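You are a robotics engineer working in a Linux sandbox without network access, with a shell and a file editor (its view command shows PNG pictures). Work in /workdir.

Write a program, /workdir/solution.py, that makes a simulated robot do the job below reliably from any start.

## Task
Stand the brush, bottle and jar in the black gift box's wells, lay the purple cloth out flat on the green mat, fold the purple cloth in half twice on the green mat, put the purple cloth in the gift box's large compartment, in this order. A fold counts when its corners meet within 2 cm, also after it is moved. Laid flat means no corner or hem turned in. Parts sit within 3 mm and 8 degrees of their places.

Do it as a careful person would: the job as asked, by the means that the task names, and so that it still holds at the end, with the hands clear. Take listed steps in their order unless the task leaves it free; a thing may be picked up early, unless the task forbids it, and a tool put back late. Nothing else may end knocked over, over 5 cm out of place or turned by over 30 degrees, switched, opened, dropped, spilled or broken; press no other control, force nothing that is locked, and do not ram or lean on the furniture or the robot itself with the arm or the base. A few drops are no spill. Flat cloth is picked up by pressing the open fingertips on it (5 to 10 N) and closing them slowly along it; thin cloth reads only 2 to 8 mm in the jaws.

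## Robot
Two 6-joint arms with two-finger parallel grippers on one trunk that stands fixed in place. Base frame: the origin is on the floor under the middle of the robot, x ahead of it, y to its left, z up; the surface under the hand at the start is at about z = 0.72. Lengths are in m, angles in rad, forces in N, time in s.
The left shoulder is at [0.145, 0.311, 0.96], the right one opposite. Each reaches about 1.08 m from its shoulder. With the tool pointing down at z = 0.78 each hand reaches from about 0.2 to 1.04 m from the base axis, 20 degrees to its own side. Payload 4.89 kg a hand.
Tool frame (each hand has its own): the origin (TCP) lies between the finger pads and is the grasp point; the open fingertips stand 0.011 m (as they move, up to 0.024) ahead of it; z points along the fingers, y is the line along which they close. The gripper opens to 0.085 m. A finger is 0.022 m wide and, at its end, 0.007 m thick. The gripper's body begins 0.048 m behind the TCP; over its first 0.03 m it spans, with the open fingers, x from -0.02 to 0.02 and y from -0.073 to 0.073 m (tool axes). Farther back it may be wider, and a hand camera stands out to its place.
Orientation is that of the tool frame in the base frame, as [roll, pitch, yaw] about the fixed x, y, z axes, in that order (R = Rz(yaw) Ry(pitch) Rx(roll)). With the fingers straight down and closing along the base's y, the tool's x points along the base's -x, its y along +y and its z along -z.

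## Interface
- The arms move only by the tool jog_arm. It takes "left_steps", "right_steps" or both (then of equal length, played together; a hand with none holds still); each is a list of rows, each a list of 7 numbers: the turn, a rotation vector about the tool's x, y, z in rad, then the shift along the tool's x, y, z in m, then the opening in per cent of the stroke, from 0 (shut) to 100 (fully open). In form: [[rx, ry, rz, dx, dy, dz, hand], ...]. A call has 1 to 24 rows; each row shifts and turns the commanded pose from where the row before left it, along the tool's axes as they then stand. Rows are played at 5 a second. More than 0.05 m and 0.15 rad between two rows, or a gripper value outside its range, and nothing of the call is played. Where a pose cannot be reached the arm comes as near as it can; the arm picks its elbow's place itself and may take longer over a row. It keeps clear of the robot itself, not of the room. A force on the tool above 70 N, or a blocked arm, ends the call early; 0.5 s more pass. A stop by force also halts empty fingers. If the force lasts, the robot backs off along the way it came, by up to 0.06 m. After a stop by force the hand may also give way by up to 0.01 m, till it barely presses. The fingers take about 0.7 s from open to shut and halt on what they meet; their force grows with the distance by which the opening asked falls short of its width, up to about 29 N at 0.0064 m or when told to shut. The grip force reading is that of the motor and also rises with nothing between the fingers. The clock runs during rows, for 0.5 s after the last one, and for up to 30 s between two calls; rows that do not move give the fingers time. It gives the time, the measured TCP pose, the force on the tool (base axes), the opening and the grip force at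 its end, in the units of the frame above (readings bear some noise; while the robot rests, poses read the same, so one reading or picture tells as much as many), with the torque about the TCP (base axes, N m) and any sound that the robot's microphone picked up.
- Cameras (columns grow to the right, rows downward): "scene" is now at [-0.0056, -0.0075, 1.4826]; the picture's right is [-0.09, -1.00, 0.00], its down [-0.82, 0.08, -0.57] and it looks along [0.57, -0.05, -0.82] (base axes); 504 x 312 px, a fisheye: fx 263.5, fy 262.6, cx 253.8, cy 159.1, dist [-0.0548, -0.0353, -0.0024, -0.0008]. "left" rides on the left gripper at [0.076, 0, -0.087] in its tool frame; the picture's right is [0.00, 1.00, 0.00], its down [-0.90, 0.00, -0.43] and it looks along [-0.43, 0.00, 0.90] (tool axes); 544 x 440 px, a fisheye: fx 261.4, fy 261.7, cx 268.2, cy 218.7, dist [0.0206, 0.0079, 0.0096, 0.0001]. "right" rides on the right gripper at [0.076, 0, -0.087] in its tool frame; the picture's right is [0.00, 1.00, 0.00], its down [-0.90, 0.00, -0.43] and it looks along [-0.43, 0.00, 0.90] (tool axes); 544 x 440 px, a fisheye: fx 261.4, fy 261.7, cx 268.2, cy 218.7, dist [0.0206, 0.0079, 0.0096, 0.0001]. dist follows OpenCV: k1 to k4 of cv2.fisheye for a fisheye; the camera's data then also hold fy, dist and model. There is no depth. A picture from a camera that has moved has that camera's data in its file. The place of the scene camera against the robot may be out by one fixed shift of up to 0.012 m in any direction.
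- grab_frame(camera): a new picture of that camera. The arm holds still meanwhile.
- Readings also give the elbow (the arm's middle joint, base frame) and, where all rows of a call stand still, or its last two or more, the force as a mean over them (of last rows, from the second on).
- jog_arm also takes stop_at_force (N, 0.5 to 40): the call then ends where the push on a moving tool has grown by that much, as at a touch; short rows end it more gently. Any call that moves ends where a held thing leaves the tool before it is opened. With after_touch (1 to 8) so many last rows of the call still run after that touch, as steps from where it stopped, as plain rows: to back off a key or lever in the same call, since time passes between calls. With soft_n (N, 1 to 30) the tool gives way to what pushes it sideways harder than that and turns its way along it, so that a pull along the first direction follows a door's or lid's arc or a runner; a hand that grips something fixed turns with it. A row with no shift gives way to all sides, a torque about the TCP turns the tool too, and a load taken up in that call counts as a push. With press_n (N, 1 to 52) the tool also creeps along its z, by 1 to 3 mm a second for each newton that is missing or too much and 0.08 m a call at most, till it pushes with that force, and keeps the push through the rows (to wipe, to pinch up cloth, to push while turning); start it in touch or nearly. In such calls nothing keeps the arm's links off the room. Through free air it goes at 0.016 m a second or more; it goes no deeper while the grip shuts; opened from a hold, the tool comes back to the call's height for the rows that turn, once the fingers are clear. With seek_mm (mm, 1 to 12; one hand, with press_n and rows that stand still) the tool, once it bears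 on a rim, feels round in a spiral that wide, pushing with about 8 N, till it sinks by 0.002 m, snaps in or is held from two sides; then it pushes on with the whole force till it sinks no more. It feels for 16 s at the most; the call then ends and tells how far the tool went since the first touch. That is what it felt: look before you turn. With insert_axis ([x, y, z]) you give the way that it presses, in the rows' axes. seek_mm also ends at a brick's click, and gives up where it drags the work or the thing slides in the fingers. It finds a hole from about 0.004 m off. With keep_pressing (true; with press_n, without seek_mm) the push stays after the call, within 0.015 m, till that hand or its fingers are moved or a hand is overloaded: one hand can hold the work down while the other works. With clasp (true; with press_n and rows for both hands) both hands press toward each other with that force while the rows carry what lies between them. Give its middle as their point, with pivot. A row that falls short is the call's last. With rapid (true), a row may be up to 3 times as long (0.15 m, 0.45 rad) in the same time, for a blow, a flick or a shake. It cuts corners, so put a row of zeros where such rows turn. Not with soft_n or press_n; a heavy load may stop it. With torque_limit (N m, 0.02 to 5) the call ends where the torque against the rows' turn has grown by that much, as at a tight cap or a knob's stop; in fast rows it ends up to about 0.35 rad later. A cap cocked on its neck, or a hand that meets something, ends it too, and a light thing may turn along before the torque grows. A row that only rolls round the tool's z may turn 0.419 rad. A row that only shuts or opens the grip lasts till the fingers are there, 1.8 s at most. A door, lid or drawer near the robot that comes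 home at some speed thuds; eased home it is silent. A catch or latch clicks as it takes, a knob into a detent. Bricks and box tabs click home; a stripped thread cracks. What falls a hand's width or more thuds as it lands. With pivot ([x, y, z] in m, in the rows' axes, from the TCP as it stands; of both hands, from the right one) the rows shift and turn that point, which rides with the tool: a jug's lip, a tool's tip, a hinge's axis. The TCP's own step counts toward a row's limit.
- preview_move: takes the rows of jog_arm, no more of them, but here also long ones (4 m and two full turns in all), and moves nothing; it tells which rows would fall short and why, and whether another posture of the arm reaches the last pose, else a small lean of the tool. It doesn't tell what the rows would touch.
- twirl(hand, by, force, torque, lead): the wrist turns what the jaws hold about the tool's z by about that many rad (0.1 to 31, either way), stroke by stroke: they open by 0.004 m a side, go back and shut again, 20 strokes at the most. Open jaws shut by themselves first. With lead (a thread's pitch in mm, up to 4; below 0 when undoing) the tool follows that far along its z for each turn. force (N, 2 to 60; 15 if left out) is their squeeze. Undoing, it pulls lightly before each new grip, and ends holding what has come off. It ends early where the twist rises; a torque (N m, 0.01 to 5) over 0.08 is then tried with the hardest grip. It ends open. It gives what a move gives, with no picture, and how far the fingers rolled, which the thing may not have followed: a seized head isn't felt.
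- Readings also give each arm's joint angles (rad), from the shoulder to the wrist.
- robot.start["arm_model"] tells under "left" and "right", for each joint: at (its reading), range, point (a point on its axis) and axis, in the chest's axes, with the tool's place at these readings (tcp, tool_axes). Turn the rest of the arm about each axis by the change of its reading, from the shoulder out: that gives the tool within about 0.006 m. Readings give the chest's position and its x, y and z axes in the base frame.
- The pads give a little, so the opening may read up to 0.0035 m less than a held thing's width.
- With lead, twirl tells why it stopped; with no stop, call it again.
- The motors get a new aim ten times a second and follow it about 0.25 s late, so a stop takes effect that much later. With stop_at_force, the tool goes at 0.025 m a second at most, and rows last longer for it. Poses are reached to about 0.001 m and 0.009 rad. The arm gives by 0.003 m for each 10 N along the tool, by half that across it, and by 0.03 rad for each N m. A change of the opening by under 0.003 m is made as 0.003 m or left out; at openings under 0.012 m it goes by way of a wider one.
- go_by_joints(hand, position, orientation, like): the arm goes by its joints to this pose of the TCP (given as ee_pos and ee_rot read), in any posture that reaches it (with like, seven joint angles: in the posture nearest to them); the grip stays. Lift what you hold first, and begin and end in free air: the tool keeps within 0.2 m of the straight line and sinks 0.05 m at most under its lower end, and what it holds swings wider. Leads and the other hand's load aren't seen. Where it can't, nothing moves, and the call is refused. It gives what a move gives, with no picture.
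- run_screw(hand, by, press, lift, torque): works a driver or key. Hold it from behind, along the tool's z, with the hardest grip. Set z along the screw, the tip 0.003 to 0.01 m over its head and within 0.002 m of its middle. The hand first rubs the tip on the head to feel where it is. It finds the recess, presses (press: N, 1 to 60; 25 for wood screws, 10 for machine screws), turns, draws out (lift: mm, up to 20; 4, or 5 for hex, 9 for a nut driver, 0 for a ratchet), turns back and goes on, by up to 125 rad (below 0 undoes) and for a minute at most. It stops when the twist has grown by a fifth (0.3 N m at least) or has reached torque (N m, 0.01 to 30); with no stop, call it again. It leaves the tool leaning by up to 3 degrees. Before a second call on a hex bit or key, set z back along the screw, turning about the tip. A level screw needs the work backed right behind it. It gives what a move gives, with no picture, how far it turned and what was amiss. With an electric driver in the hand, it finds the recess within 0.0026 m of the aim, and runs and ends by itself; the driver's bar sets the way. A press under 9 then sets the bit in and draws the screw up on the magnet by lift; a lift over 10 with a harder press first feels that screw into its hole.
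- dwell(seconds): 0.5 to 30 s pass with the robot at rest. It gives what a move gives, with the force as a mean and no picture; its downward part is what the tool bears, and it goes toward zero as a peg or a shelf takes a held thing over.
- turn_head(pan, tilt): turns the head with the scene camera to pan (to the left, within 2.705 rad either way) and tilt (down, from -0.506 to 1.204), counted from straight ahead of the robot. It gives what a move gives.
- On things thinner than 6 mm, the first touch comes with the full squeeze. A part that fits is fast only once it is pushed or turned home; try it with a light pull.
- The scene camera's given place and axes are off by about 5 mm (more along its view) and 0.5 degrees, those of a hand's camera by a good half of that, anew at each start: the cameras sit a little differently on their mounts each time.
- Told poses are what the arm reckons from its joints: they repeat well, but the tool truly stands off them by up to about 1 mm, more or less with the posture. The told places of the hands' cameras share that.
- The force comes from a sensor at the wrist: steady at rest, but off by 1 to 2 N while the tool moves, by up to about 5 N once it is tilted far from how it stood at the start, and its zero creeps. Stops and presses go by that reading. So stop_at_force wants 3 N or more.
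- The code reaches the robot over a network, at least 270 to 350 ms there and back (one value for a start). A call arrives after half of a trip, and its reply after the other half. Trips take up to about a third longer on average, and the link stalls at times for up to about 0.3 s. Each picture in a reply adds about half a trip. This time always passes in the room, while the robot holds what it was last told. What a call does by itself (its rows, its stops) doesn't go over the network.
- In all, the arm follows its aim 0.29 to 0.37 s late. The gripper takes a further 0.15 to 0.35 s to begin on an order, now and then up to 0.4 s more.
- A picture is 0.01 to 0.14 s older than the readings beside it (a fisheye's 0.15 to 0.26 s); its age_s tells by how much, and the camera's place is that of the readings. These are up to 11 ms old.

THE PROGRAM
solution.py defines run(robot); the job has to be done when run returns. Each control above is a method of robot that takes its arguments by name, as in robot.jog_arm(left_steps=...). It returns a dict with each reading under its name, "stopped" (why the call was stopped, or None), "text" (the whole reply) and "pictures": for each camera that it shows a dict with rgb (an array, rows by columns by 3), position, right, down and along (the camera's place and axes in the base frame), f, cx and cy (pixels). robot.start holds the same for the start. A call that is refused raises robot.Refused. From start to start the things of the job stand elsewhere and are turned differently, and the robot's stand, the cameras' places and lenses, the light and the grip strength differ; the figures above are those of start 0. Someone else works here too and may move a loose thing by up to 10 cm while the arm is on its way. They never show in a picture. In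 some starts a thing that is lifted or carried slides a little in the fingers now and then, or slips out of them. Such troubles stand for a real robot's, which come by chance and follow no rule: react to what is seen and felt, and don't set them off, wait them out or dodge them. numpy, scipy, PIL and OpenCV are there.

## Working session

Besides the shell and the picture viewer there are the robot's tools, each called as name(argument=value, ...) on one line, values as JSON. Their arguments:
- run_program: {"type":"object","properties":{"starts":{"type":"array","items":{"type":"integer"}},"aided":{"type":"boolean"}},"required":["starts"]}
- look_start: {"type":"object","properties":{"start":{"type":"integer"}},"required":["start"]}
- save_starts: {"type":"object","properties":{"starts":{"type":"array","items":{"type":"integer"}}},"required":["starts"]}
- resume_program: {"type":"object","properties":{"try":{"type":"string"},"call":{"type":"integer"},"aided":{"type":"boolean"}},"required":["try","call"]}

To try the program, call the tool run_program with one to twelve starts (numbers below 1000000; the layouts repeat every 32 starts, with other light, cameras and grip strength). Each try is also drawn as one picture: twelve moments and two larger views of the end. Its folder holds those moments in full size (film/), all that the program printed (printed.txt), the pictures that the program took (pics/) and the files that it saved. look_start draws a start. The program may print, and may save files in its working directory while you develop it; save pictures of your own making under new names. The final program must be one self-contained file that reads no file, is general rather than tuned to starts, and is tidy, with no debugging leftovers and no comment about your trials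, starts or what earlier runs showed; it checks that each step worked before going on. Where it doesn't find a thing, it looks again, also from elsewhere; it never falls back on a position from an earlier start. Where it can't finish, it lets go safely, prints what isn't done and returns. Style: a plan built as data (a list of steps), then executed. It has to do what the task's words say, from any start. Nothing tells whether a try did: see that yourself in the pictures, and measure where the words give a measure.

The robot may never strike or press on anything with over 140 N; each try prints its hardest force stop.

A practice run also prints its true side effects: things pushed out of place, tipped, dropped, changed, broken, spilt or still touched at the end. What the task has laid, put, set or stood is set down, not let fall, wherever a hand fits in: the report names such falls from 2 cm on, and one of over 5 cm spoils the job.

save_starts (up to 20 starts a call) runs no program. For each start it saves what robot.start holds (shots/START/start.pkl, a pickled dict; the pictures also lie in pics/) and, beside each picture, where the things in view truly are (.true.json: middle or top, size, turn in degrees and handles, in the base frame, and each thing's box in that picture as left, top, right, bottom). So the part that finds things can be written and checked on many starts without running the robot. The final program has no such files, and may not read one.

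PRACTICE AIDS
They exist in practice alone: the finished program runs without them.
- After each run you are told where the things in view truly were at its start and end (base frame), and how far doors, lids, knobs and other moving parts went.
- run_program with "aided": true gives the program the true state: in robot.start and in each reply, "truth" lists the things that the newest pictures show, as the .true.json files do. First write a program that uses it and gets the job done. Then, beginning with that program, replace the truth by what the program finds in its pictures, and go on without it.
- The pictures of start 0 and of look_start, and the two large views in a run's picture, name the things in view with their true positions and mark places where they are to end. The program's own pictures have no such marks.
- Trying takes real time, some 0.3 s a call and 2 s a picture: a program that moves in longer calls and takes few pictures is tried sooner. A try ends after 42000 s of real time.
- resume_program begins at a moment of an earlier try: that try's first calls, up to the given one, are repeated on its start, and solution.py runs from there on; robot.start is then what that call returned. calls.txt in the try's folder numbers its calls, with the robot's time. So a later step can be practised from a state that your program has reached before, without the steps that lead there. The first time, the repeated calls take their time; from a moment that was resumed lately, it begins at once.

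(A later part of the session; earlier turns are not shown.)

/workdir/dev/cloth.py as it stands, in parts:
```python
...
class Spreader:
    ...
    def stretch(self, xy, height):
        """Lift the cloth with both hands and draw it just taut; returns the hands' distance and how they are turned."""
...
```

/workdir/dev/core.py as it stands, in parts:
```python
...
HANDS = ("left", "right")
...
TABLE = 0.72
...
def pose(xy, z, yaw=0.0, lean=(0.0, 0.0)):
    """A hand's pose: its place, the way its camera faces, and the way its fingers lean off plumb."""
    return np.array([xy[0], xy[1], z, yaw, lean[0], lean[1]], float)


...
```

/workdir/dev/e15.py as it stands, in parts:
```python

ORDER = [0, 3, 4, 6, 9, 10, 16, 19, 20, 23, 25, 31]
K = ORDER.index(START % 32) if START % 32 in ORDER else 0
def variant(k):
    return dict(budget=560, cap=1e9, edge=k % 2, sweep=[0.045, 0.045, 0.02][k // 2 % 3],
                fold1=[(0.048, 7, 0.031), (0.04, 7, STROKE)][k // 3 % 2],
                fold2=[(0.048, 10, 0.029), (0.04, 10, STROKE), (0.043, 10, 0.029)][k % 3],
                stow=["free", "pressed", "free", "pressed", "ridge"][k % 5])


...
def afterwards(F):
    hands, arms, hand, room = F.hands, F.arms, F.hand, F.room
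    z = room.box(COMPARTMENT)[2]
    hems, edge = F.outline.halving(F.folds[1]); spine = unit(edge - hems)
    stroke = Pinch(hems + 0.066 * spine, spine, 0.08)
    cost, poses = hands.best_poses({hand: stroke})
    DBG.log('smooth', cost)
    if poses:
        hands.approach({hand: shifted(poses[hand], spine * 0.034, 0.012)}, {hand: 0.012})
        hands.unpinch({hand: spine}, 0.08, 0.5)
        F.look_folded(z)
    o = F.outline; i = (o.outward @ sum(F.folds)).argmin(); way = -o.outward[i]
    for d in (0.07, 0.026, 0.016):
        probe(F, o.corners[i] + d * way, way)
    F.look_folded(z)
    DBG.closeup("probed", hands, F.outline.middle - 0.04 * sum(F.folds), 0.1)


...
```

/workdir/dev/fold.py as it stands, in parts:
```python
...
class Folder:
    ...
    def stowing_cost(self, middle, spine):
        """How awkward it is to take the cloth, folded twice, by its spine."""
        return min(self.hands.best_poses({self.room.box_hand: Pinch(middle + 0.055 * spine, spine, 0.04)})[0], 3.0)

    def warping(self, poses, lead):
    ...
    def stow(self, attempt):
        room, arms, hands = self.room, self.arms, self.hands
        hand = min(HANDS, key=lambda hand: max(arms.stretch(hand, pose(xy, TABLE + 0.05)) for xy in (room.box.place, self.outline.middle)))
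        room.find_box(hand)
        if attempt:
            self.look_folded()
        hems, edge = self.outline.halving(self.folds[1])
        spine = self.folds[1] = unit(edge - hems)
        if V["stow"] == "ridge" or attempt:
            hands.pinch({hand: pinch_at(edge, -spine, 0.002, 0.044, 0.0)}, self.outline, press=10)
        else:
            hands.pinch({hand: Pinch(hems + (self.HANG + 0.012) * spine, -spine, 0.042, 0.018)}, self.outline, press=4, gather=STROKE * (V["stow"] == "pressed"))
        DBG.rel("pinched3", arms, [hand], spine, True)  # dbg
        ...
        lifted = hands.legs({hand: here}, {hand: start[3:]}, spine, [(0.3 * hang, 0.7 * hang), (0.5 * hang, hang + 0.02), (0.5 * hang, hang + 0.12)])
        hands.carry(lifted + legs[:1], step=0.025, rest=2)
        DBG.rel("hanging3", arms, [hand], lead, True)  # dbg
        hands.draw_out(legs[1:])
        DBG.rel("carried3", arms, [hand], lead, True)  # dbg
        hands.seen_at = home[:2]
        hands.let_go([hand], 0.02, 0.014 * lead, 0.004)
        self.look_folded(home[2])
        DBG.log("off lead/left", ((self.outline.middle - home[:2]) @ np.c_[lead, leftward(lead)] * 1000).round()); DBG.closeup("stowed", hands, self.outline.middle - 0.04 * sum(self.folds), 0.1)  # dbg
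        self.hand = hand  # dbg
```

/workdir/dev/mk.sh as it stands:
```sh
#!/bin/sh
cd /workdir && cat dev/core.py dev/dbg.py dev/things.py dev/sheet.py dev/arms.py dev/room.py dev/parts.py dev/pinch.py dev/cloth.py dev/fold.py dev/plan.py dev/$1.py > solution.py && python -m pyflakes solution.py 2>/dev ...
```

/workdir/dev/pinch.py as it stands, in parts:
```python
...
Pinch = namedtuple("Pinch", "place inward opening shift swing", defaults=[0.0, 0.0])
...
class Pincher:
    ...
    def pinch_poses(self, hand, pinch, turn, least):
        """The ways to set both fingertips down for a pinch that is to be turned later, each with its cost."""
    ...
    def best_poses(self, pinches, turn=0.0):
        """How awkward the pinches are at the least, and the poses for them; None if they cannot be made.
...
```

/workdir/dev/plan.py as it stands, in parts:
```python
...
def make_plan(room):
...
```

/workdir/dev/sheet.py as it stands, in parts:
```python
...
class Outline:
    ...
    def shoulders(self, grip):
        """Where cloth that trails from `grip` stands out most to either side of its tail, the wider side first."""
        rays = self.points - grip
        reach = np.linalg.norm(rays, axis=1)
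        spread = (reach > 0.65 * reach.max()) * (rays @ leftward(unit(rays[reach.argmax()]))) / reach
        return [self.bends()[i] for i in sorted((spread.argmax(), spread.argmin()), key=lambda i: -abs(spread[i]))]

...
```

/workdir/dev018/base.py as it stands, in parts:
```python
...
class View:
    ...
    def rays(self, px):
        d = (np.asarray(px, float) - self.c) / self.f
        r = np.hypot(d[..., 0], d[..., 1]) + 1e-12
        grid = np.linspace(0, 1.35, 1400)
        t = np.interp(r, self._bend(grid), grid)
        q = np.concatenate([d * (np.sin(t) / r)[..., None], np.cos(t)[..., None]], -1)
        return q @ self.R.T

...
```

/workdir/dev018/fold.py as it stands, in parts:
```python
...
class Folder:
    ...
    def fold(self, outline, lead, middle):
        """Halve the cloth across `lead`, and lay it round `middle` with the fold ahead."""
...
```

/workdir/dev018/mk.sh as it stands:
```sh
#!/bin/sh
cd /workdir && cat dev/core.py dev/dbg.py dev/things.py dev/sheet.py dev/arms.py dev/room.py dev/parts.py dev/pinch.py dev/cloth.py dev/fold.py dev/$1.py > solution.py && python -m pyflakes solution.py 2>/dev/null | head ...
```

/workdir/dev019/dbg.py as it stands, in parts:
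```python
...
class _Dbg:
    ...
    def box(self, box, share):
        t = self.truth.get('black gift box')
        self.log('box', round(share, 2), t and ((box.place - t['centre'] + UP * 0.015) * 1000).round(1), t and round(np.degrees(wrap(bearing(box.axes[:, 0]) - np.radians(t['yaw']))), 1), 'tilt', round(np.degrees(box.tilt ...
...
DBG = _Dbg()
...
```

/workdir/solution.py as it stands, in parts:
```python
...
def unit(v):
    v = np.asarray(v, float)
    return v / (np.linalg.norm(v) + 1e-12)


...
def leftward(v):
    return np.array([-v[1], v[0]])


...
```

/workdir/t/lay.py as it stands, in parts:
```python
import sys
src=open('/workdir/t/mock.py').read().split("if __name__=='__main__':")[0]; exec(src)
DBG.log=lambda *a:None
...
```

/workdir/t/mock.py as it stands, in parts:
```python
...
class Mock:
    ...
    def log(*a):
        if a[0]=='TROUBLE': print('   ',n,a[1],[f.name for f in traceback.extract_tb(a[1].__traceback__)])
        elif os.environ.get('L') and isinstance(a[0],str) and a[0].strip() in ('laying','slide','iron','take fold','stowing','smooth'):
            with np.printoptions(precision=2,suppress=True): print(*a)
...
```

```bash
cd /workdir && python - <<'EOF'
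def sub(path, old, new, count=1):
    s=open(path).read(); assert s.count(old)>=1, (path, old[:60]); open(path,'w').write(s.replace(old,new,count))
sub('dev/fold.py','''        return min(self.hands.best_poses({self.room.box_hand: Pinch(middle + 0.055 * spine, spine, 0.04)})[0], 3.0)
''','''        ways = self.hands.pinch_poses(self.room.box_hand, Pinch(middle + 0.065 * spine, spine, 0.042), 0.0, np.zeros(2))
        return min((cost for cost, _ in ways), default=3.0)
''')
sub('dev/fold.py','''        hand = min(HANDS, key=lambda hand: max(arms.stretch(hand, pose(xy, TABLE + 0.05)) for xy in (room.box.place, self.outline.middle)))
''','''        hand = min(HANDS, key=lambda hand: max(arms.stretch(hand, pose(xy, TABLE + 0.05)) for xy in (room.box.place, self.outline.middle)))
        DBG.log("     stow hand", hand, "box hand", room.box_hand)  # dbg
''')
s=open('t/mock.py').read().replace("'stowing','smooth')","'stowing','stow hand')"); open('t/mock.py','w').write(s)
EOF
sh dev/mk.sh e15; (L=1 timeout 570 python t/mock.py 19 23 28 8 0 10 > /tmp/a.txt 2>&1 &  L=1 timeout 570 python t/mock.py 16 30 2 31 4 25 > /tmp/b.txt 2>&1; wait); cat /tmp/a.txt /tmp/b.txt | grep -v "iron [12]\|slide\|take fold" | cut -c1-150 | tr '\n' ' ' | sed -E 's/ +/ /g; s/(work [^]]*\])/\n/g'; FULL=1 timeout 200 python t/mock.py 0 4 | cut -c1-200
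```

```text
 laying 2.05 lead [0. 1.] at [ 0.77 -0.3 ] laying 1.49 lead [-1. 0.] at [ 0.7 -0.3] stow hand right box hand left stowing [1.66, 0.03, 3.32, 0.64] 19 ok 0 t 356 flat 0.062 0.71 | iron 0.062 0.03 | f1 0.001 0.68 | f2 0.045 0.55 | stow 0.378 0.00 | after 0.378 0.00 short 0.003 
 ma laying 1.24 lead [0. 1.] at [ 0.72 -0.33] laying 0.89 lead [-1. -0.] at [ 0.65 -0.3 ] stow hand right box hand left stowing [1.3, 0.02, 3.29, 0.61] 23 ok 0 t 337 flat 0.104 0.50 | iron 0.059 0.00 | f1 0.015 0.59 | f2 0.037 0.36 | stow 0.378 0.00 | after 0.378 0.00 short 0 
 mat [ laying 0.59 lead [0. 1.] at [ 0.77 -0.25] laying 1.01 lead [-1. 0.] at [ 0.7 -0.25] stow hand right box hand left stowing [0.3, 0.31, 4.12, 0.62] 28 ok 0 t 358 flat 0.079 0.50 | iron 0.061 0.60 | f1 0.015 0.38 | f2 0.028 0.35 | stow 0.238 0.00 | after 0.252 0.00 short 0 
 mat [ laying 0.83 lead [-0. -1.] at [ 0.72 -0.1 ] laying 0.67 lead [-1. -0.] at [ 0.65 -0.1 ] stow hand left box hand left stowing [1.56, 0.01, 3.3, 0.61] 8 ok 0 t 327 flat 0.075 0.04 | iron 0.061 0.08 | f1 0.018 0.12 | f2 0.042 0.15 | stow 0.316 0.00 | after 0.442 0.00 short 0 
 mat [ 0 laying 0.78 lead [-0. 1.] at [ 0.8 -0.2] laying 0.66 lead [-1. 0.] at [ 0.65 -0.15] stow hand left box hand left stowing [1.17, 0.0, 3.31, 0.63] 0 ok 0 t 326 flat 0.077 0.12 | iron 0.061 0.20 | f1 0.012 0.38 | f2 0.044 0.20 | stow 0.292 0.00 | after 0.404 0.00 short 0 
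 mat [ 0 laying 0.82 lead [0. 1.] at [ 0.72 -0.1 ] laying 0.66 lead [-1. 0.] at [ 0.65 -0.1 ] stow hand left box hand left stowing [0.32, 0.64, 4.43, 0.01] 10 ok 0 t 316 flat 0.076 0.02 | iron 0.061 0.08 | f1 0.018 0.00 | f2 0.042 0.15 | stow 0.319 0.00 | after 0.440 0.00 short 0 
 mat [ laying 0.73 lead [0. 1.] at [ 0.72 -0.3 ] laying 0.81 lead [-1. 0.] at [ 0.65 -0.3 ] stow hand right box hand left stowing [1.14, 0.03, 3.29, 0.6] 16 ok 0 t 346 flat 0.079 0.46 | iron 0.061 0.57 | f1 0.013 0.44 | f2 0.046 0.35 | stow 0.350 0.00 | after 0.350 0.00 short 0.003 
 ma laying 0.47 lead [0. 1.] at [ 0.72 -0.28] laying 0.71 lead [-1. -0.] at [ 0.65 -0.25] stow hand right box hand left stowing [0.34, 0.02, 3.73, 0.65] 30 ok 0 t 331 flat 0.089 0.34 | iron 0.061 0.44 | f1 0.011 0.36 | f2 0.041 0.22 | stow 0.327 0.00 | after 0.327 0.00 short 0.0 
 mat laying 0.64 lead [0. 1.] at [ 0.8 -0.2] laying 0.7 lead [-1. 0.] at [ 0.7 -0.2] stow hand left box hand left stowing [0.32, 0.63, 4.59, 0.0] 2 ok 0 t 333 flat 0.077 0.38 | iron 0.061 0.48 | f1 0.015 0.32 | f2 0.045 0.25 | stow 0.300 0.12 | after 0.477 0.00 short 0.0 
 mat [ laying 0.15 lead [-0.71 0.71] at [0.53 0.14] laying 0.81 lead [-0.71 -0.71] at [0.58 0.19] stow hand right box hand right stowing [1.23, 0.69, 3.99, 1.4] 31 ok 0 t 302 flat 0.354 0.00 | iron 0.047 0.00 | f1 0.058 0.00 | f2 0.042 0.21 | stow 0.109 0.36 | after 0.398 0.24 short 0.0 
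 mat [0 laying 0.13 lead [ 0. -1.] at [0.43 0.12] laying 0.6 lead [-1. -0.] at [0.55 0.01] stow hand right box hand right stowing [2.05, 0.64, 3.32, 0.01] 4 ok 0 t 305 flat 0.373 0.00 | iron 0.061 0.00 | f1 0.037 0.00 | f2 0.042 0.15 | stow 0.299 0.00 | after 0.430 0.00 short 0 
 mat [0.44 laying 0.13 lead [-0. 1.] at [ 0.48 -0.16] laying 0.65 lead [-1. 0.] at [ 0.55 -0.08] stow hand right box hand right stowing [0.27, 0.48, 3.9, 0.59] 25 ok 0 t 321 flat 0.076 0.00 | iron 0.061 0.01 | f1 0.040 0.00 | f2 0.042 0.15 | stow 0.357 0.00 | after 0.490 0.00 short 0 
 mat [ 0 ok 0 t 534 flat 0.018 0.14 | iron 0.061 0.20 | f1 0.012 0.38 | f2 0.044 0.20 | stow 0.292 0.00 | after 0.404 0.00 short 0.002 work [ 0.54 -0.28] mat [ 0.76 -0.26] [ 0.73 -0.22] 12
4 ok 0 t 516 flat 0.030 0.11 | iron 0.047 0.00 | f1 0.035 0.00 | f2 0.042 0.15 | stow 0.299 0.00 | after 0.430 0.00 short 0 work [0.5  0.05] mat [0.44 0.01] [ 0.47 -0.  ] 11solution.py:645: RuntimeWarning: invalid value encountered in divide
```

```bash
cd /workdir && python - <<'EOF'
def sub(path, old, new, count=1):
    s=open(path).read(); assert s.count(old)>=1, (path, old[:60]); open(path,'w').write(s.replace(old,new,count))
sub('dev/sheet.py','''        spread = (reach > 0.65 * reach.max()) * (rays @ leftward(unit(rays[reach.argmax()]))) / reach
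''','''        spread = (reach > 0.65 * reach.max()) * np.arctan2(rays @ leftward(rays[reach.argmax()]), rays @ rays[reach.argmax()])
''')
sub('dev/fold.py','0.04 * sum(self.folds), 0.1)','0.04 * sum(self.folds), 0.125)')
sub('dev/e15.py','0.04 * sum(F.folds), 0.1)','0.04 * sum(F.folds), 0.125)')
sub('dev/e15.py','[0, 3, 4, 6, 9, 10, 16, 19, 20, 23, 25, 31]','[1, 2, 3, 4, 7, 10, 13, 16, 18, 19, 25, 31]')
EOF
sh dev/mk.sh e15; FULL=1 timeout 200 python t/mock.py 1 | cut -c1-200
python - <<'EOF'
import os
os.makedirs('/tmp/x_start33',exist_ok=True); os.chdir('/tmp/x_start33')
exec(open('/workdir/solution.py').read())
for k in range(12): print(ORDER[k]+32,variant(k))
class R: 
    arms=None
class Rm:
    arms=None; survey=calibrate=None
print([s.aim for s in make_plan(Rm())])
EOF
```

```text
1 ok 0 t 563 flat 0.007 0.72 | iron 0.061 0.32 | f1 0.013 0.38 | f2 0.042 0.17 | stow 0.242 0.40 | after 0.260 0.00 short 0.002 work [ 0.56 -0.37] mat [ 0.76 -0.31] [ 0.72 -0.29] 13
33 {'budget': 560, 'cap': 1000000000.0, 'edge': 0, 'sweep': 0.045, 'fold1': (0.048, 7, 0.031), 'fold2': (0.048, 10, 0.029), 'stow': 'free'}
34 {'budget': 560, 'cap': 1000000000.0, 'edge': 1, 'sweep': 0.045, 'fold1': (0.048, 7, 0.031), 'fold2': (0.04, 10, 0.085), 'stow': 'pressed'}
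35 {'budget': 560, 'cap': 1000000000.0, 'edge': 0, 'sweep': 0.045, 'fold1': (0.048, 7, 0.031), 'fold2': (0.043, 10, 0.029), 'stow': 'free'}
36 {'budget': 560, 'cap': 1000000000.0, 'edge': 1, 'sweep': 0.045, 'fold1': (0.04, 7, 0.085), 'fold2': (0.048, 10, 0.029), 'stow': 'pressed'}
39 {'budget': 560, 'cap': 1000000000.0, 'edge': 0, 'sweep': 0.02, 'fold1': (0.04, 7, 0.085), 'fold2': (0.04, 10, 0.085), 'stow': 'ridge'}
42 {'budget': 560, 'cap': 1000000000.0, 'edge': 1, 'sweep': 0.02, 'fold1': (0.04, 7, 0.085), 'fold2': (0.043, 10, 0.029), 'stow': 'free'}
45 {'budget': 560, 'cap': 1000000000.0, 'edge': 0, 'sweep': 0.045, 'fold1': (0.048, 7, 0.031), 'fold2': (0.048, 10, 0.029), 'stow': 'pressed'}
48 {'budget': 560, 'cap': 1000000000.0, 'edge': 1, 'sweep': 0.045, 'fold1': (0.048, 7, 0.031), 'fold2': (0.04, 10, 0.085), 'stow': 'free'}
50 {'budget': 560, 'cap': 1000000000.0, 'edge': 0, 'sweep': 0.045, 'fold1': (0.048, 7, 0.031), 'fold2': (0.043, 10, 0.029), 'stow': 'pressed'}
51 {'budget': 560, 'cap': 1000000000.0, 'edge': 1, 'sweep': 0.045, 'fold1': (0.04, 7, 0.085), 'fold2': (0.048, 10, 0.029), 'stow': 'ridge'}
57 {'budget': 560, 'cap': 1000000000.0, 'edge': 0, 'sweep': 0.02, 'fold1': (0.04, 7, 0.085), 'fold2': (0.04, 10, 0.085), 'stow': 'free'}
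63 {'budget': 560, 'cap': 1000000000.0, 'edge': 1, 'sweep': 0.02, 'fold1': (0.04, 7, 0.085), 'fold2': (0.043, 10, 0.029), 'stow': 'pressed'}
['find the green mat and the gift box', "calibrate the hands' cameras", 'stand the brush in its well', 'stand the bottle in its well', 'stand the jar in its well', 'lay the purple cloth out flat on the green mat', 'fold the purple cloth in half', 'fold the purple cloth in half again', 'put the purple cloth in the large compartment', 'see that the parts still stand in their wells']
```

```bash
cd /workdir && diff dev019/parts.py dev/parts.py; python -m pyflakes --version 2>&1 | head -1
```

```text
187c187,190
<     def seen_sunk(self, part, hand, expected):
---
>     def look_at(self, hand, frame):
>         return self.room.views_of(hand, frame.place[:2], self.room.LOW + 0.005, (-1.57, 1.57))
> 
>     def seen_sunk(self, part, views, expected):
189d191
<         views = self.room.views_of(hand, expected.place[:2], self.room.LOW + 0.005, (-1.57, 1.57))
201c203
<         if self.seen_sunk(part, hand, self.seat(part)):
---
>         if self.seen_sunk(part, self.look_at(hand, self.seat(part)), self.seat(part)):
229c231,232
<                 if self.insert(part, carry, held) and self.seen_sunk(part, carry.hand, room.parts[part.name]) or self.sits(part, carry.hand):
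---
>                 sunk, left_at = self.insert(part, carry, held), room.parts[part.name]
>                 if sunk and self.seen_sunk(part, self.look_at(carry.hand, left_at), left_at) or self.sits(part, carry.hand):
236a240,248
> 
>     def review(self, attempt):
>         """Look at each part in its well once more, and stand it there again if it has come out."""
>         room = self.room
>         hand = room.handiest(self.seat(PARTS[0]).place[:2])
>         views = room.find_box(hand)
>         for part in PARTS:
>             if not self.seen_sunk(part, views, self.seat(part)) and not self.sits(part, hand):
>                 self.stand(part, attempt)
python3.13: No module named pyflakes
```

run_program(starts=[33,34,35,36,39,42,45,48,50,51,57,63], aided=true)

```text
start 33: the program ran to its end; ended at 1136 s after 435 calls; force stops 0; side effects: none; picture: runs/020_start33/film.png
truly, at the start (base frame, m): black gift box middle [0.748, 0.044, 0.743], turned -89.0 degrees; velvet brush middle [0.906, 0.008, 0.743], turned 154.0 degrees; cleaner bottle middle [0.889, 0.136, 0.766], turned 81.0 degrees; stylus gel jar middle [0.909, 0.203, 0.74], turned -132.0 degrees; purple cloth middle [0.528, -0.641, 0.737], its own corners [[0.635, -0.635, 0.721], [0.548, -0.647, 0.721], [0.413, -0.718, 0.721], [0.521, -0.542, 0.721]], 24% lying open; green mat top [0.76, -0.31, 0.72], turned 90.0 degrees; gift box's large compartment top [0.747, 0.089, 0.732], turned -89.0 degrees; paperback book middle [0.528, 0.58, 0.93], turned 90.0 degrees; paperback book middle [0.533, 0.582, 0.906], turned 94.0 degrees; paperback book middle [0.528, 0.577, 0.879], turned 91.0 degrees; paperback book middle [0.528, 0.578, 0.852], turned 91.0 degrees; orange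 t-shirt middle [0.459, 0.302, 0.752], its own corners (two of the hem, then the upper outer ends) [[0.455, 0.381, 0.721], [0.463, 0.309, 0.721], [0.361, 0.253, 0.721], [0.536, 0.357, 0.721]], the middle of its top edge [0.437, 0.218, 0.725], 20% lying open
truly, at the end (base frame, m): black gift box middle [0.749, 0.045, 0.743], turned -90.0 degrees; velvet brush middle [0.783, -0.049, 0.751], turned 89.0 degrees; cleaner bottle middle [0.689, -0.029, 0.774], turned 75.0 degrees; stylus gel jar middle [0.688, -0.074, 0.748], turned 146.0 degrees; purple cloth middle [0.77, 0.093, 0.736], its own corners [[0.843, 0.028, 0.741], [0.845, 0.028, 0.735], [0.84, 0.023, 0.734], [0.836, 0.026, 0.733]], 25% lying open; green mat top [0.76, -0.31, 0.72], turned 90.0 degrees; gift box's large compartment top [0.749, 0.09, 0.732], turned -90.0 degrees; care set board middle [0.782, 0.07, 0.724], turned 90.0 degrees; orange t-shirt middle [0.459, 0.302, 0.752], its own corners (two of the hem, then the upper outer ends) [[0.455, 0.381, 0.721], [0.463, 0.309, 0.721], [0.361, 0.253, 0.721], [0.536, 0.357, 0.721]], the middle of its top edge [0.437, 0.218, 0.725], 20% lying open
Done.

start 34: the program ran to its end; ended at 314 s after 132 calls; force stops 0; side effects: none; picture: runs/020_start34/film.png
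truly, at the start (base frame, m): black gift box middle [0.751, 0.199, 0.743], turned -89.0 degrees; velvet brush middle [0.921, -0.079, 0.743], turned -91.0 degrees; cleaner bottle middle [0.915, 0.138, 0.766], turned 170.0 degrees; stylus gel jar middle [0.907, 0.207, 0.74], turned 146.0 degrees; purple cloth middle [0.583, -0.651, 0.74], its own corners [[0.691, -0.626, 0.721], [0.602, -0.651, 0.721], [0.52, -0.732, 0.721], [0.613, -0.59, 0.75]], 18% lying open; green mat top [0.81, -0.31, 0.72], turned 90.0 degrees; gift box's large compartment top [0.751, 0.244, 0.732], turned -89.0 degrees; paperback book middle [0.578, 0.58, 0.93], turned 90.0 degrees; paperback book middle [0.583, 0.582, 0.906], turned 94.0 degrees; paperback book middle [0.578, 0.577, 0.879], turned 91.0 degrees; paperback book middle [0.578, 0.578, 0.852], turned 91.0 degrees; orange t-shirt middle [0.509, 0.302, 0.752], its own corners (two of the hem, then the upper outer ends) [[0.505, 0.381, 0.721], [0.513, 0.309, 0.721], [0.411, 0.253, 0.721], [0.586, 0.357, 0.721]], the middle of its top edge [0.487, 0.218, 0.725], 20% lying open
truly, at the end (base frame, m): black gift box middle [0.758, 0.18, 0.743], turned -93.0 degrees; velvet brush middle [0.857, 0.011, 0.743], turned -91.0 degrees; cleaner bottle middle [0.915, 0.138, 0.766], turned 170.0 degrees; stylus gel jar middle [0.907, 0.207, 0.74], turned 146.0 degrees; purple cloth middle [0.583, -0.651, 0.74], its own corners [[0.691, -0.626, 0.721], [0.602, -0.651, 0.721], [0.52, -0.732, 0.721], [0.613, -0.59, 0.75]], 18% lying open; green mat top [0.81, -0.31, 0.72], turned 90.0 degrees; gift box's large compartment top [0.76, 0.225, 0.732], turned -93.0 degrees; paperback book middle [0.578, 0.58, 0.93], turned 90.0 degrees; paperback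 book middle [0.583, 0.582, 0.906], turned 94.0 degrees; paperback book middle [0.578, 0.577, 0.879], turned 91.0 degrees; paperback book middle [0.578, 0.578, 0.852], turned 91.0 degrees; orange t-shirt middle [0.509, 0.302, 0.752], its own corners (two of the hem, then the upper outer ends) [[0.505, 0.381, 0.721], [0.513, 0.309, 0.721], [0.411, 0.253, 0.721], [0.586, 0.357, 0.721]], the middle of its top edge [0.487, 0.218, 0.725], 20% lying open
stand the brush in its well: it slipped from the fingers
stand the brush in its well: there is no room to grip the brush
stand the brush in its well: there is no room to grip the brush
stand the brush in its well: there is no room to grip the brush
stand the brush in its well: there is no room to grip the brush
stand the brush in its well: there is no room to grip the brush
stand the brush in its well: there is no room to grip the brush
Not done: stand the brush in its well; stand the bottle in its well; stand the jar in its well; lay the purple cloth out flat on the green mat; fold the purple cloth in half; fold the purple cloth in half again; put the purple cloth in the large compartment; see that the parts still stand in their wells

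start 35: the program ran to its end; ended at 1107 s after 438 calls; force stops 0; side effects: none; picture: runs/020_start35/film.png
truly, at the start (base frame, m): black gift box middle [0.723, 0.077, 0.743], turned 97.0 degrees; velvet brush middle [0.894, 0.087, 0.743], turned -68.0 degrees; cleaner bottle middle [0.876, -0.115, 0.736], turned 7.0 degrees; stylus gel jar middle [0.877, 0.161, 0.74], turned -37.0 degrees; purple cloth middle [0.559, -0.629, 0.741], its own corners [[0.664, -0.627, 0.725], [0.551, -0.63, 0.721], [0.482, -0.718, 0.721], [0.586, -0.542, 0.73]], 20% lying open; green mat top [0.76, -0.31, 0.72], turned 90.0 degrees; gift box's large compartment top [0.728, 0.032, 0.732], turned 97.0 degrees; care set board middle [0.777, 0.084, 0.724], turned 97.0 degrees; orange t-shirt middle [0.459, 0.302, 0.752], its own corners (two of the hem, then the upper outer ends) [[0.455, 0.381, 0.721], [0.463, 0.309, 0.721], [0.361, 0.253, 0.721], [0.536, 0.357, 0.721]], the middle of its top edge [0.437, 0.218, 0.725], 20% lying open
truly, at the end (base frame, m): black gift box middle [0.723, 0.081, 0.743], turned 96.0 degrees; velvet brush middle [0.679, 0.172, 0.751], turned -84.0 degrees; cleaner bottle middle [0.774, 0.162, 0.774], turned 42.0 degrees; stylus gel jar middle [0.769, 0.207, 0.748], turned -108.0 degrees; purple cloth middle [0.75, 0.041, 0.736], its own corners [[0.831, -0.022, 0.739], [0.83, -0.016, 0.734], [0.828, -0.017, 0.733], [0.81, -0.004, 0.735]], 27% lying open; green mat top [0.76, -0.31, 0.72], turned 90.0 degrees; gift box's large compartment top [0.728, 0.037, 0.732], turned 96.0 degrees; care set board middle [0.777, 0.084, 0.724], turned 97.0 degrees
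Done.

start 36: the program ran to its end; ended at 835 s after 352 calls; force stops 0; side effects: none; picture: runs/020_start36/film.png
truly, at the start (base frame, m): black gift box middle [0.513, -0.368, 0.743], turned -93.0 degrees; velvet brush middle [0.376, -0.25, 0.743], turned -173.0 degrees; cleaner bottle middle [0.329, -0.432, 0.766], turned 108.0 degrees; stylus gel jar middle [0.341, -0.353, 0.74], turned 72.0 degrees; purple cloth middle [0.636, 0.308, 0.742], its own corners [[0.543, 0.268, 0.721], [0.634, 0.323, 0.721], [0.65, 0.391, 0.722], [0.638, 0.231, 0.721]], 21% lying open; green mat top [0.44, 0.01, 0.72], turned -90.0 degrees; gift box's large compartment top [0.515, -0.323, 0.732], turned -93.0 degrees; care set board middle [0.458, -0.366, 0.724], turned -93.0 degrees
truly, at the end (base frame, m): black gift box middle [0.517, -0.368, 0.743], turned -93.0 degrees; velvet brush middle [0.545, -0.465, 0.751], turned -94.0 degrees; cleaner bottle middle [0.452, -0.438, 0.774], turned 115.0 degrees; stylus gel jar middle [0.449, -0.484, 0.748], turned -10.0 degrees; purple cloth middle [0.542, -0.324, 0.736], its own corners [[0.617, -0.27, 0.744], [0.614, -0.258, 0.734], [0.619, -0.258, 0.736], [0.619, -0.265, 0.737]], 26% lying open; green mat top [0.44, 0.01, 0.72], turned -90.0 degrees; gift box's large compartment top [0.519, -0.323, 0.732], turned -93.0 degrees; care set board middle [0.458, -0.366, 0.724], turned -93.0 degrees; orange t-shirt middle [0.741, -0.602, 0.752], its own corners (two of the hem, then the upper outer ends) [[0.745, -0.681, 0.721], [0.737, -0.609, 0.721], [0.839, -0.553, 0.721], [0.664, -0.657, 0.721]], the middle of its top edge [0.763, -0.518, 0.725], 20% lying open
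truly, parts that move: white carton back bottom flap turns from 90 (shut) to 0 (open) degrees: 0 at the start, 0 to 0 on the way, 0 at the end; white carton left bottom flap turns from 90 (shut) to 0 (open) degrees: 0 at the start, 0 to 0 on the way, 0 at the end
Done.

start 39: the program ran to its end; ended at 788 s after 326 calls; force stops 0; side effects: none; picture: runs/020_start39/film.png
truly, at the start (base frame, m): black gift box middle [0.511, -0.369, 0.743], turned -85.0 degrees; velvet brush middle [0.334, -0.25, 0.743], turned 12.0 degrees; cleaner bottle middle [0.374, -0.367, 0.766], turned 177.0 degrees; stylus gel jar middle [0.368, -0.494, 0.74], turned -48.0 degrees; purple cloth middle [0.644, 0.309, 0.744], its own corners [[0.517, 0.267, 0.731], [0.661, 0.279, 0.721], [0.695, 0.431, 0.723], [0.653, 0.242, 0.721]], 18% lying open; green mat top [0.44, 0.01, 0.72], turned -90.0 degrees; gift box's large compartment top [0.506, -0.324, 0.732], turned -85.0 degrees; care set board middle [0.456, -0.374, 0.724], turned -85.0 degrees; orange t-shirt middle [0.741, -0.602, 0.752], its own corners (two of the hem, then the upper outer ends) [[0.745, -0.681, 0.721], [0.737, -0.609, 0.721], [0.839, -0.553, 0.721], [0.664, -0.657, 0.721]], the middle of its top edge [0.763, -0.518, 0.725], 20% lying open
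truly, at the end (base frame, m): black gift box middle [0.513, -0.367, 0.743], turned -86.0 degrees; velvet brush middle [0.554, -0.459, 0.751], turned 94.0 degrees; cleaner bottle middle [0.459, -0.446, 0.774], turned 174.0 degrees; stylus gel jar middle [0.461, -0.491, 0.748], turned -91.0 degrees; purple cloth middle [0.526, -0.319, 0.739], its own corners [[0.572, -0.239, 0.734], [0.601, -0.252, 0.734], [0.6, -0.242, 0.733], [0.568, -0.243, 0.744]], 26% lying open; green mat top [0.44, 0.01, 0.72], turned -90.0 degrees; gift box's large compartment top [0.51, -0.322, 0.732], turned -86.0 degrees; care set board middle [0.456, -0.374, 0.724], turned -85.0 degrees; orange t-shirt middle [0.741, -0.602, 0.752], its own corners (two of the hem, then the upper outer ends) [[0.745, -0.681, 0.721], [0.737, -0.609, 0.721], [0.839, -0.553, 0.721], [0.664, -0.657, 0.721]], the middle of its top edge [0.763, -0.518, 0.725], 20% lying open
truly, parts that move: white carton back bottom flap turns from 90 (shut) to 0 (open) degrees: 0 at the start, 0 to 0 on the way, 0 at the end; white carton left bottom flap turns from 90 (shut) to 0 (open) degrees: 0 at the start, 0 to 0 on the way, 0 at the end
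Done.

start 42: the program ran to its end; ended at 941 s after 371 calls; force stops 0; side effects: none; picture: runs/020_start42/film.png
truly, at the start (base frame, m): black gift box middle [0.69, 0.172, 0.743], turned -87.0 degrees; velvet brush middle [0.903, 0.105, 0.743], turned -180.0 degrees; cleaner bottle middle [0.899, -0.031, 0.736], turned -2.0 degrees; stylus gel jar middle [0.859, 0.244, 0.74], turned 88.0 degrees; purple cloth middle [0.564, -0.538, 0.742], its own corners [[0.654, -0.496, 0.721], [0.551, -0.524, 0.721], [0.49, -0.629, 0.721], [0.544, -0.448, 0.725]], 19% lying open; green mat top [0.76, -0.21, 0.72], turned 90.0 degrees; gift box's large compartment top [0.688, 0.217, 0.732], turned -87.0 degrees; care set board middle [0.785, 0.18, 0.724], turned 90.0 degrees; orange t-shirt middle [0.459, 0.402, 0.752], its own corners (two of the hem, then the upper outer ends) [[0.455, 0.481, 0.721], [0.463, 0.409, 0.721], [0.361, 0.353, 0.721], [0.536, 0.457, 0.721]], the middle of its top edge [0.437, 0.318, 0.725], 20% lying open
truly, at the end (base frame, m): black gift box middle [0.696, 0.172, 0.743], turned -90.0 degrees; velvet brush middle [0.73, 0.078, 0.751], turned -90.0 degrees; cleaner bottle middle [0.637, 0.098, 0.774], turned 167.0 degrees; stylus gel jar middle [0.637, 0.051, 0.748], turned 7.0 degrees; purple cloth middle [0.711, 0.22, 0.737], its own corners [[0.788, 0.149, 0.737], [0.779, 0.151, 0.733], [0.775, 0.146, 0.733], [0.765, 0.147, 0.733]], 27% lying open; green mat top [0.76, -0.21, 0.72], turned 90.0 degrees; gift box's large compartment top [0.696, 0.217, 0.732], turned -90.0 degrees; care set board middle [0.785, 0.18, 0.724], turned 90.0 degrees; orange t-shirt middle [0.459, 0.402, 0.752], its own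 corners (two of the hem, then the upper outer ends) [[0.455, 0.481, 0.721], [0.463, 0.409, 0.721], [0.361, 0.353, 0.721], [0.536, 0.457, 0.721]], the middle of its top edge [0.437, 0.318, 0.725], 20% lying open
Done.

start 45: the program ran to its end; ended at 837 s after 366 calls; force stops 0; side effects: none; picture: runs/020_start45/film.png
truly, at the start (base frame, m): black gift box middle [0.537, -0.314, 0.743], turned 160.0 degrees; velvet brush middle [0.337, -0.295, 0.743], turned -2.0 degrees; cleaner bottle middle [0.332, -0.415, 0.766], turned -92.0 degrees; stylus gel jar middle [0.367, -0.489, 0.74], turned -63.0 degrees; purple cloth middle [0.73, 0.31, 0.741], its own corners [[0.623, 0.308, 0.726], [0.736, 0.311, 0.721], [0.825, 0.399, 0.724], [0.692, 0.253, 0.721]], 19% lying open; green mat top [0.44, 0.01, 0.72], turned -90.0 degrees; gift box's large compartment top [0.579, -0.329, 0.732], turned 160.0 degrees; care set board middle [0.452, -0.374, 0.724], turned -92.0 degrees
truly, at the end (base frame, m): black gift box middle [0.537, -0.314, 0.743], turned 160.0 degrees; velvet brush middle [0.436, -0.312, 0.751], turned -20.0 degrees; cleaner bottle middle [0.488, -0.233, 0.774], turned -69.0 degrees; stylus gel jar middle [0.446, -0.216, 0.748], turned -28.0 degrees; purple cloth middle [0.579, -0.328, 0.738], its own corners [[0.673, -0.299, 0.733], [0.679, -0.295, 0.735], [0.677, -0.284, 0.743], [0.612, -0.262, 0.733]], 27% lying open; green mat top [0.44, 0.01, 0.72], turned -90.0 degrees; gift box's large compartment top [0.579, -0.329, 0.732], turned 160.0 degrees; care set board middle [0.452, -0.374, 0.724], turned -92.0 degrees; orange t-shirt middle [0.741, -0.602, 0.752], its own corners (two of the hem, then the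 upper outer ends) [[0.745, -0.681, 0.721], [0.737, -0.609, 0.721], [0.839, -0.553, 0.721], [0.664, -0.657, 0.721]], the middle of its top edge [0.763, -0.518, 0.725], 20% lying open
truly, parts that move: white carton back bottom flap turns from 90 (shut) to 0 (open) degrees: 0 at the start, 0 to 0 on the way, 0 at the end; white carton front bottom flap turns from 90 (shut) to 0 (open) degrees: 0 at the start, 0 to 0 on the way, 0 at the end; white carton left bottom flap turns from 90 (shut) to 0 (open) degrees: 0 at the start, 0 to 0 on the way, 0 at the end
Done.

start 48: the program ran to its end; ended at 948 s after 372 calls; force stops 0; side effects: none; picture: runs/020_start48/film.png
truly, at the start (base frame, m): black gift box middle [0.723, -0.01, 0.743], turned 82.0 degrees; velvet brush middle [0.87, -0.178, 0.743], turned -118.0 degrees; cleaner bottle middle [0.918, 0.026, 0.766], turned 174.0 degrees; stylus gel jar middle [0.91, 0.099, 0.74], turned 37.0 degrees; purple cloth middle [0.451, -0.755, 0.737], its own corners [[0.579, -0.744, 0.722], [0.472, -0.747, 0.721], [0.356, -0.854, 0.721], [0.448, -0.664, 0.721]], 30% lying open; green mat top [0.76, -0.41, 0.72], turned 90.0 degrees; gift box's large compartment top [0.717, -0.054, 0.732], turned 82.0 degrees; orange t-shirt middle [0.459, 0.202, 0.752], its own corners (two of the hem, then the upper outer ends) [[0.455, 0.281, 0.721], [0.463, 0.209, 0.721], [0.361, 0.153, 0.721], [0.536, 0.257, 0.721]], the middle of its top edge [0.437, 0.118, 0.725], 20% lying open; care set board middle [0.778, -0.018, 0.724], turned 82.0 degrees
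truly, at the end (base frame, m): black gift box middle [0.723, -0.01, 0.743], turned 82.0 degrees; velvet brush middle [0.704, 0.089, 0.751], turned -98.0 degrees; cleaner bottle middle [0.793, 0.054, 0.774], turned 179.0 degrees; stylus gel jar middle [0.8, 0.099, 0.748], turned -86.0 degrees; purple cloth middle [0.528, -0.417, 0.724], its own corners [[0.367, -0.3, 0.725], [0.416, -0.578, 0.731], [0.685, -0.539, 0.721], [0.652, -0.27, 0.721]], 92% lying open; green mat top [0.76, -0.41, 0.72], turned 90.0 degrees; gift box's large compartment top [0.717, -0.054, 0.732], turned 82.0 degrees

start 50: the program ran to its end; ended at 946 s after 378 calls; force stops 0; side effects: none; picture: runs/020_start50/film.png
truly, at the start (base frame, m): black gift box middle [0.522, -0.355, 0.743], turned -106.0 degrees; velvet brush middle [0.369, -0.203, 0.741], turned -16.0 degrees; cleaner bottle middle [0.311, -0.378, 0.766], turned -75.0 degrees; stylus gel jar middle [0.377, -0.499, 0.74], turned -5.0 degrees; purple cloth middle [0.688, 0.319, 0.741], its own corners [[0.58, 0.342, 0.722], [0.698, 0.324, 0.721], [0.783, 0.397, 0.721], [0.638, 0.29, 0.729]], 20% lying open; green mat top [0.44, 0.01, 0.72], turned -90.0 degrees; gift box's large compartment top [0.535, -0.312, 0.732], turned -106.0 degrees; care set board middle [0.436, -0.403, 0.724], turned -106.0 degrees; orange t-shirt middle [0.74, -0.602, 0.752], its own corners (two of the hem, then the upper outer ends) [[0.745, -0.681, 0.721], [0.737, -0.609, 0.721], [0.839, -0.553, 0.721], [0.664, -0.657, 0.721]], the middle of its top edge [0.763, -0.519, 0.725], 20% lying open
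truly, at the end (base frame, m): black gift box middle [0.522, -0.355, 0.743], turned -106.0 degrees; velvet brush middle [0.528, -0.455, 0.751], turned -107.0 degrees; cleaner bottle middle [0.443, -0.408, 0.774], turned -74.0 degrees; stylus gel jar middle [0.43, -0.453, 0.748], turned -32.0 degrees; purple cloth middle [0.547, -0.319, 0.744], its own corners [[0.558, -0.405, 0.733], [0.558, -0.289, 0.733], [0.65, -0.262, 0.741], [0.624, -0.37, 0.766]], 25% lying open; green mat top [0.44, 0.01, 0.72], turned -90.0 degrees; gift box's large compartment top [0.535, -0.312, 0.732], turned -106.0 degrees; care set board middle [0.436, -0.403, 0.724], turned -106.0 degrees; orange t-shirt middle [0.74, -0.602, 0.752], its own corners (two of the hem, then the upper outer ends) [[0.745, -0.681, 0.721], [0.737, -0.609, 0.721], [0.839, -0.553, 0.721], [0.664, -0.657, 0.721]], the middle of its top edge [0.763, -0.519, 0.725], 20% lying open
truly, parts that move: white carton back bottom flap turns from 90 (shut) to 0 (open) degrees: 0 at the start, 0 to 0 on the way, 0 at the end; white carton front bottom flap turns from 90 (shut) to 0 (open) degrees: 0 at the start, 0 to 0 on the way, 0 at the end; white carton left bottom flap turns from 90 (shut) to 0 (open) degrees: 0 at the start, 0 to 0 on the way, 0 at the end
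put the purple cloth in the large compartment: it slipped from the fingers
Done.

start 51: the program ran to its end; ended at 1222 s after 442 calls; force stops 0; side effects: none; picture: runs/020_start51/film.png
truly, at the start (base frame, m): black gift box middle [0.73, -0.039, 0.743], turned 92.0 degrees; velvet brush middle [0.917, -0.118, 0.743], turned -169.0 degrees; cleaner bottle middle [0.937, 0.0, 0.766], turned 154.0 degrees; stylus gel jar middle [0.9, 0.094, 0.74], turned -51.0 degrees; purple cloth middle [0.58, -0.675, 0.74], its own corners [[0.721, -0.648, 0.727], [0.583, -0.673, 0.721], [0.52, -0.789, 0.721], [0.568, -0.591, 0.721]], 29% lying open; green mat top [0.81, -0.36, 0.72], turned 90.0 degrees; gift box's large compartment top [0.731, -0.084, 0.732], turned 92.0 degrees; paperback book middle [0.578, 0.53, 0.93], turned 90.0 degrees; paperback book middle [0.583, 0.532, 0.906], turned 94.0 degrees; paperback book middle [0.578, 0.527, 0.879], turned 91.0 degrees; paperback book middle [0.578, 0.528, 0.852], turned 91.0 degrees; orange t-shirt middle [0.509, 0.252, 0.752], its own corners (two of the hem, then the upper outer ends) [[0.505, 0.331, 0.721], [0.513, 0.259, 0.721], [0.411, 0.203, 0.721], [0.586, 0.307, 0.721]], the middle of its top edge [0.487, 0.168, 0.725], 20% lying open
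truly, at the end (base frame, m): black gift box middle [0.73, -0.04, 0.743], turned 92.0 degrees; velvet brush middle [0.694, 0.054, 0.751], turned -89.0 degrees; cleaner bottle middle [0.937, 0.0, 0.766], turned 154.0 degrees; stylus gel jar middle [0.9, 0.094, 0.74], turned -51.0 degrees; purple cloth middle [0.58, -0.675, 0.74], its own corners [[0.721, -0.648, 0.727], [0.583, -0.673, 0.721], [0.52, -0.789, 0.721], [0.568, -0.591, 0.721]], 29% lying open; green mat top [0.81, -0.36, 0.72], turned 90.0 degrees; gift box's large compartment top [0.732, -0.085, 0.732], turned 92.0 degrees; paperback book middle [0.578, 0.53, 0.93], turned 90.0 degrees; paperback book middle [0.583, 0.532, 0.906], turned 94.0 degrees; paperback book middle [0.578, 0.527, 0.879], turned 91.0 degrees; paperback book middle [0.578, 0.528, 0.852], turned 91.0 degrees
stand the brush in its well: it slipped from the fingers
stand the bottle in its well: the fingers missed the bottle
stand the bottle in its well: the bottle could not be brought to its well
stand the bottle in its well: the fingers missed the bottle
stand the bottle in its well: the bottle could not be brought to its well
stand the bottle in its well: the bottle has been moved
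stand the bottle in its well: the fingers missed the bottle
stand the bottle in its well: the bottle could not be brought to its well
Not done: stand the bottle in its well; stand the jar in its well; lay the purple cloth out flat on the green mat; fold the purple cloth in half; fold the purple cloth in half again; put the purple cloth in the large compartment; see that the parts still stand in their wells

start 57: the program ran to its end; ended at 1116 s after 446 calls; force stops 0; side effects: none; picture: runs/020_start57/film.png
truly, at the start (base frame, m): black gift box middle [0.492, -0.672, 0.743], turned 102.0 degrees; velvet brush middle [0.357, -0.424, 0.743], turned -135.0 degrees; cleaner bottle middle [0.308, -0.692, 0.766], turned 123.0 degrees; stylus gel jar middle [0.33, -0.549, 0.74], turned 147.0 degrees; purple cloth middle [0.672, 0.102, 0.74], its own corners [[0.561, 0.078, 0.721], [0.658, 0.106, 0.721], [0.776, 0.203, 0.721], [0.645, 0.035, 0.743]], 21% lying open; green mat top [0.44, -0.19, 0.72], turned -90.0 degrees; gift box's large compartment top [0.501, -0.716, 0.732], turned 102.0 degrees
truly, at the end (base frame, m): black gift box middle [0.492, -0.673, 0.743], turned 103.0 degrees; velvet brush middle [0.438, -0.587, 0.751], turned -78.0 degrees; cleaner bottle middle [0.534, -0.588, 0.774], turned 162.0 degrees; stylus gel jar middle [0.523, -0.542, 0.748], turned 101.0 degrees; purple cloth middle [0.508, -0.743, 0.739], its own corners [[0.485, -0.819, 0.742], [0.445, -0.808, 0.734], [0.442, -0.768, 0.733], [0.48, -0.812, 0.733]], 25% lying open; green mat top [0.44, -0.19, 0.72], turned -90.0 degrees; gift box's large compartment top [0.502, -0.717, 0.732], turned 103.0 degrees; orange t-shirt middle [0.741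, -0.802, 0.752], its own corners (two of the hem, then the upper outer ends) [[0.745, -0.881, 0.721], [0.737, -0.809, 0.721], [0.839, -0.753, 0.721], [0.664, -0.857, 0.721]], the middle of its top edge [0.763, -0.718, 0.725], 20% lying open; care set board middle [0.44, -0.572, 0.724], turned -92.0 degrees
truly, parts that move: white carton left bottom flap turns from 90 (shut) to 0 (open) degrees: 0 at the start, 0 to 0 on the way, 0 at the end; white carton back bottom flap turns from 90 (shut) to 0 (open) degrees: 0 at the start, 0 to 0 on the way, 0 at the end; white carton front bottom flap turns from 90 (shut) to 0 (open) degrees: 0 at the start, 0 to 0 on the way, 0 at the end
Done.

start 63: the program ran to its end; ended at 886 s after 362 calls; force stops 0; side effects: none; picture: runs/020_start63/film.png
truly, at the start (base frame, m): black gift box middle [0.901, -0.123, 0.743], turned -118.0 degrees; velvet brush middle [0.649, -0.219, 0.742], turned 34.0 degrees; cleaner bottle middle [0.752, -0.344, 0.766], turned -13.0 degrees; stylus gel jar middle [0.849, -0.429, 0.74], turned -45.0 degrees; purple cloth middle [0.527, 0.383, 0.739], its own corners [[0.468, 0.293, 0.721], [0.518, 0.368, 0.721], [0.529, 0.518, 0.721], [0.539, 0.315, 0.745]], 19% lying open; green mat top [0.587, 0.035, 0.72], turned -45.0 degrees; gift box's large compartment top [0.922, -0.083, 0.732], turned -118.0 degrees; care set board middle [0.845, -0.258, 0.724], turned -45.0 degrees
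truly, at the end (base frame, m): black gift box middle [0.899, -0.117, 0.743], turned -117.0 degrees; velvet brush middle [0.886, -0.217, 0.751], turned 63.0 degrees; cleaner bottle middle [0.813, -0.155, 0.774], turned -4.0 degrees; stylus gel jar middle [0.791, -0.196, 0.748], turned 33.0 degrees; purple cloth middle [0.882, -0.069, 0.739], its own corners [[0.867, 0.022, 0.74], [0.86, 0.014, 0.733], [0.861, 0.018, 0.734], [0.867, 0.019, 0.751]], 23% lying open; green mat top [0.587, 0.035, 0.72], turned -45.0 degrees; gift box's large compartment top [0.92, -0.077, 0.732], turned -117.0 degrees; care set board middle [0.845, -0.258, 0.724], turned -45.0 degrees; orange t-shirt middle [1.232, -0.185, 0.752], its own corners (two of the hem, then the upper outer ends) [[1.291, -0.237, 0.721], [1.234, -0.192, 0.721], [1.267, -0.08, 0.721], [1.217, -0.278, 0.721]], the middle of its top edge [1.189, -0.109, 0.725], 20% lying open
truly, parts that move: white carton left bottom flap turns from 90 (shut) to 0 (open) degrees: 0 at the start, 0 to 0 on the way, 0 at the end; white carton back bottom flap turns from 90 (shut) to 0 (open) degrees: 0 at the start, 0 to 0 on the way, 0 at the end
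Done.
```

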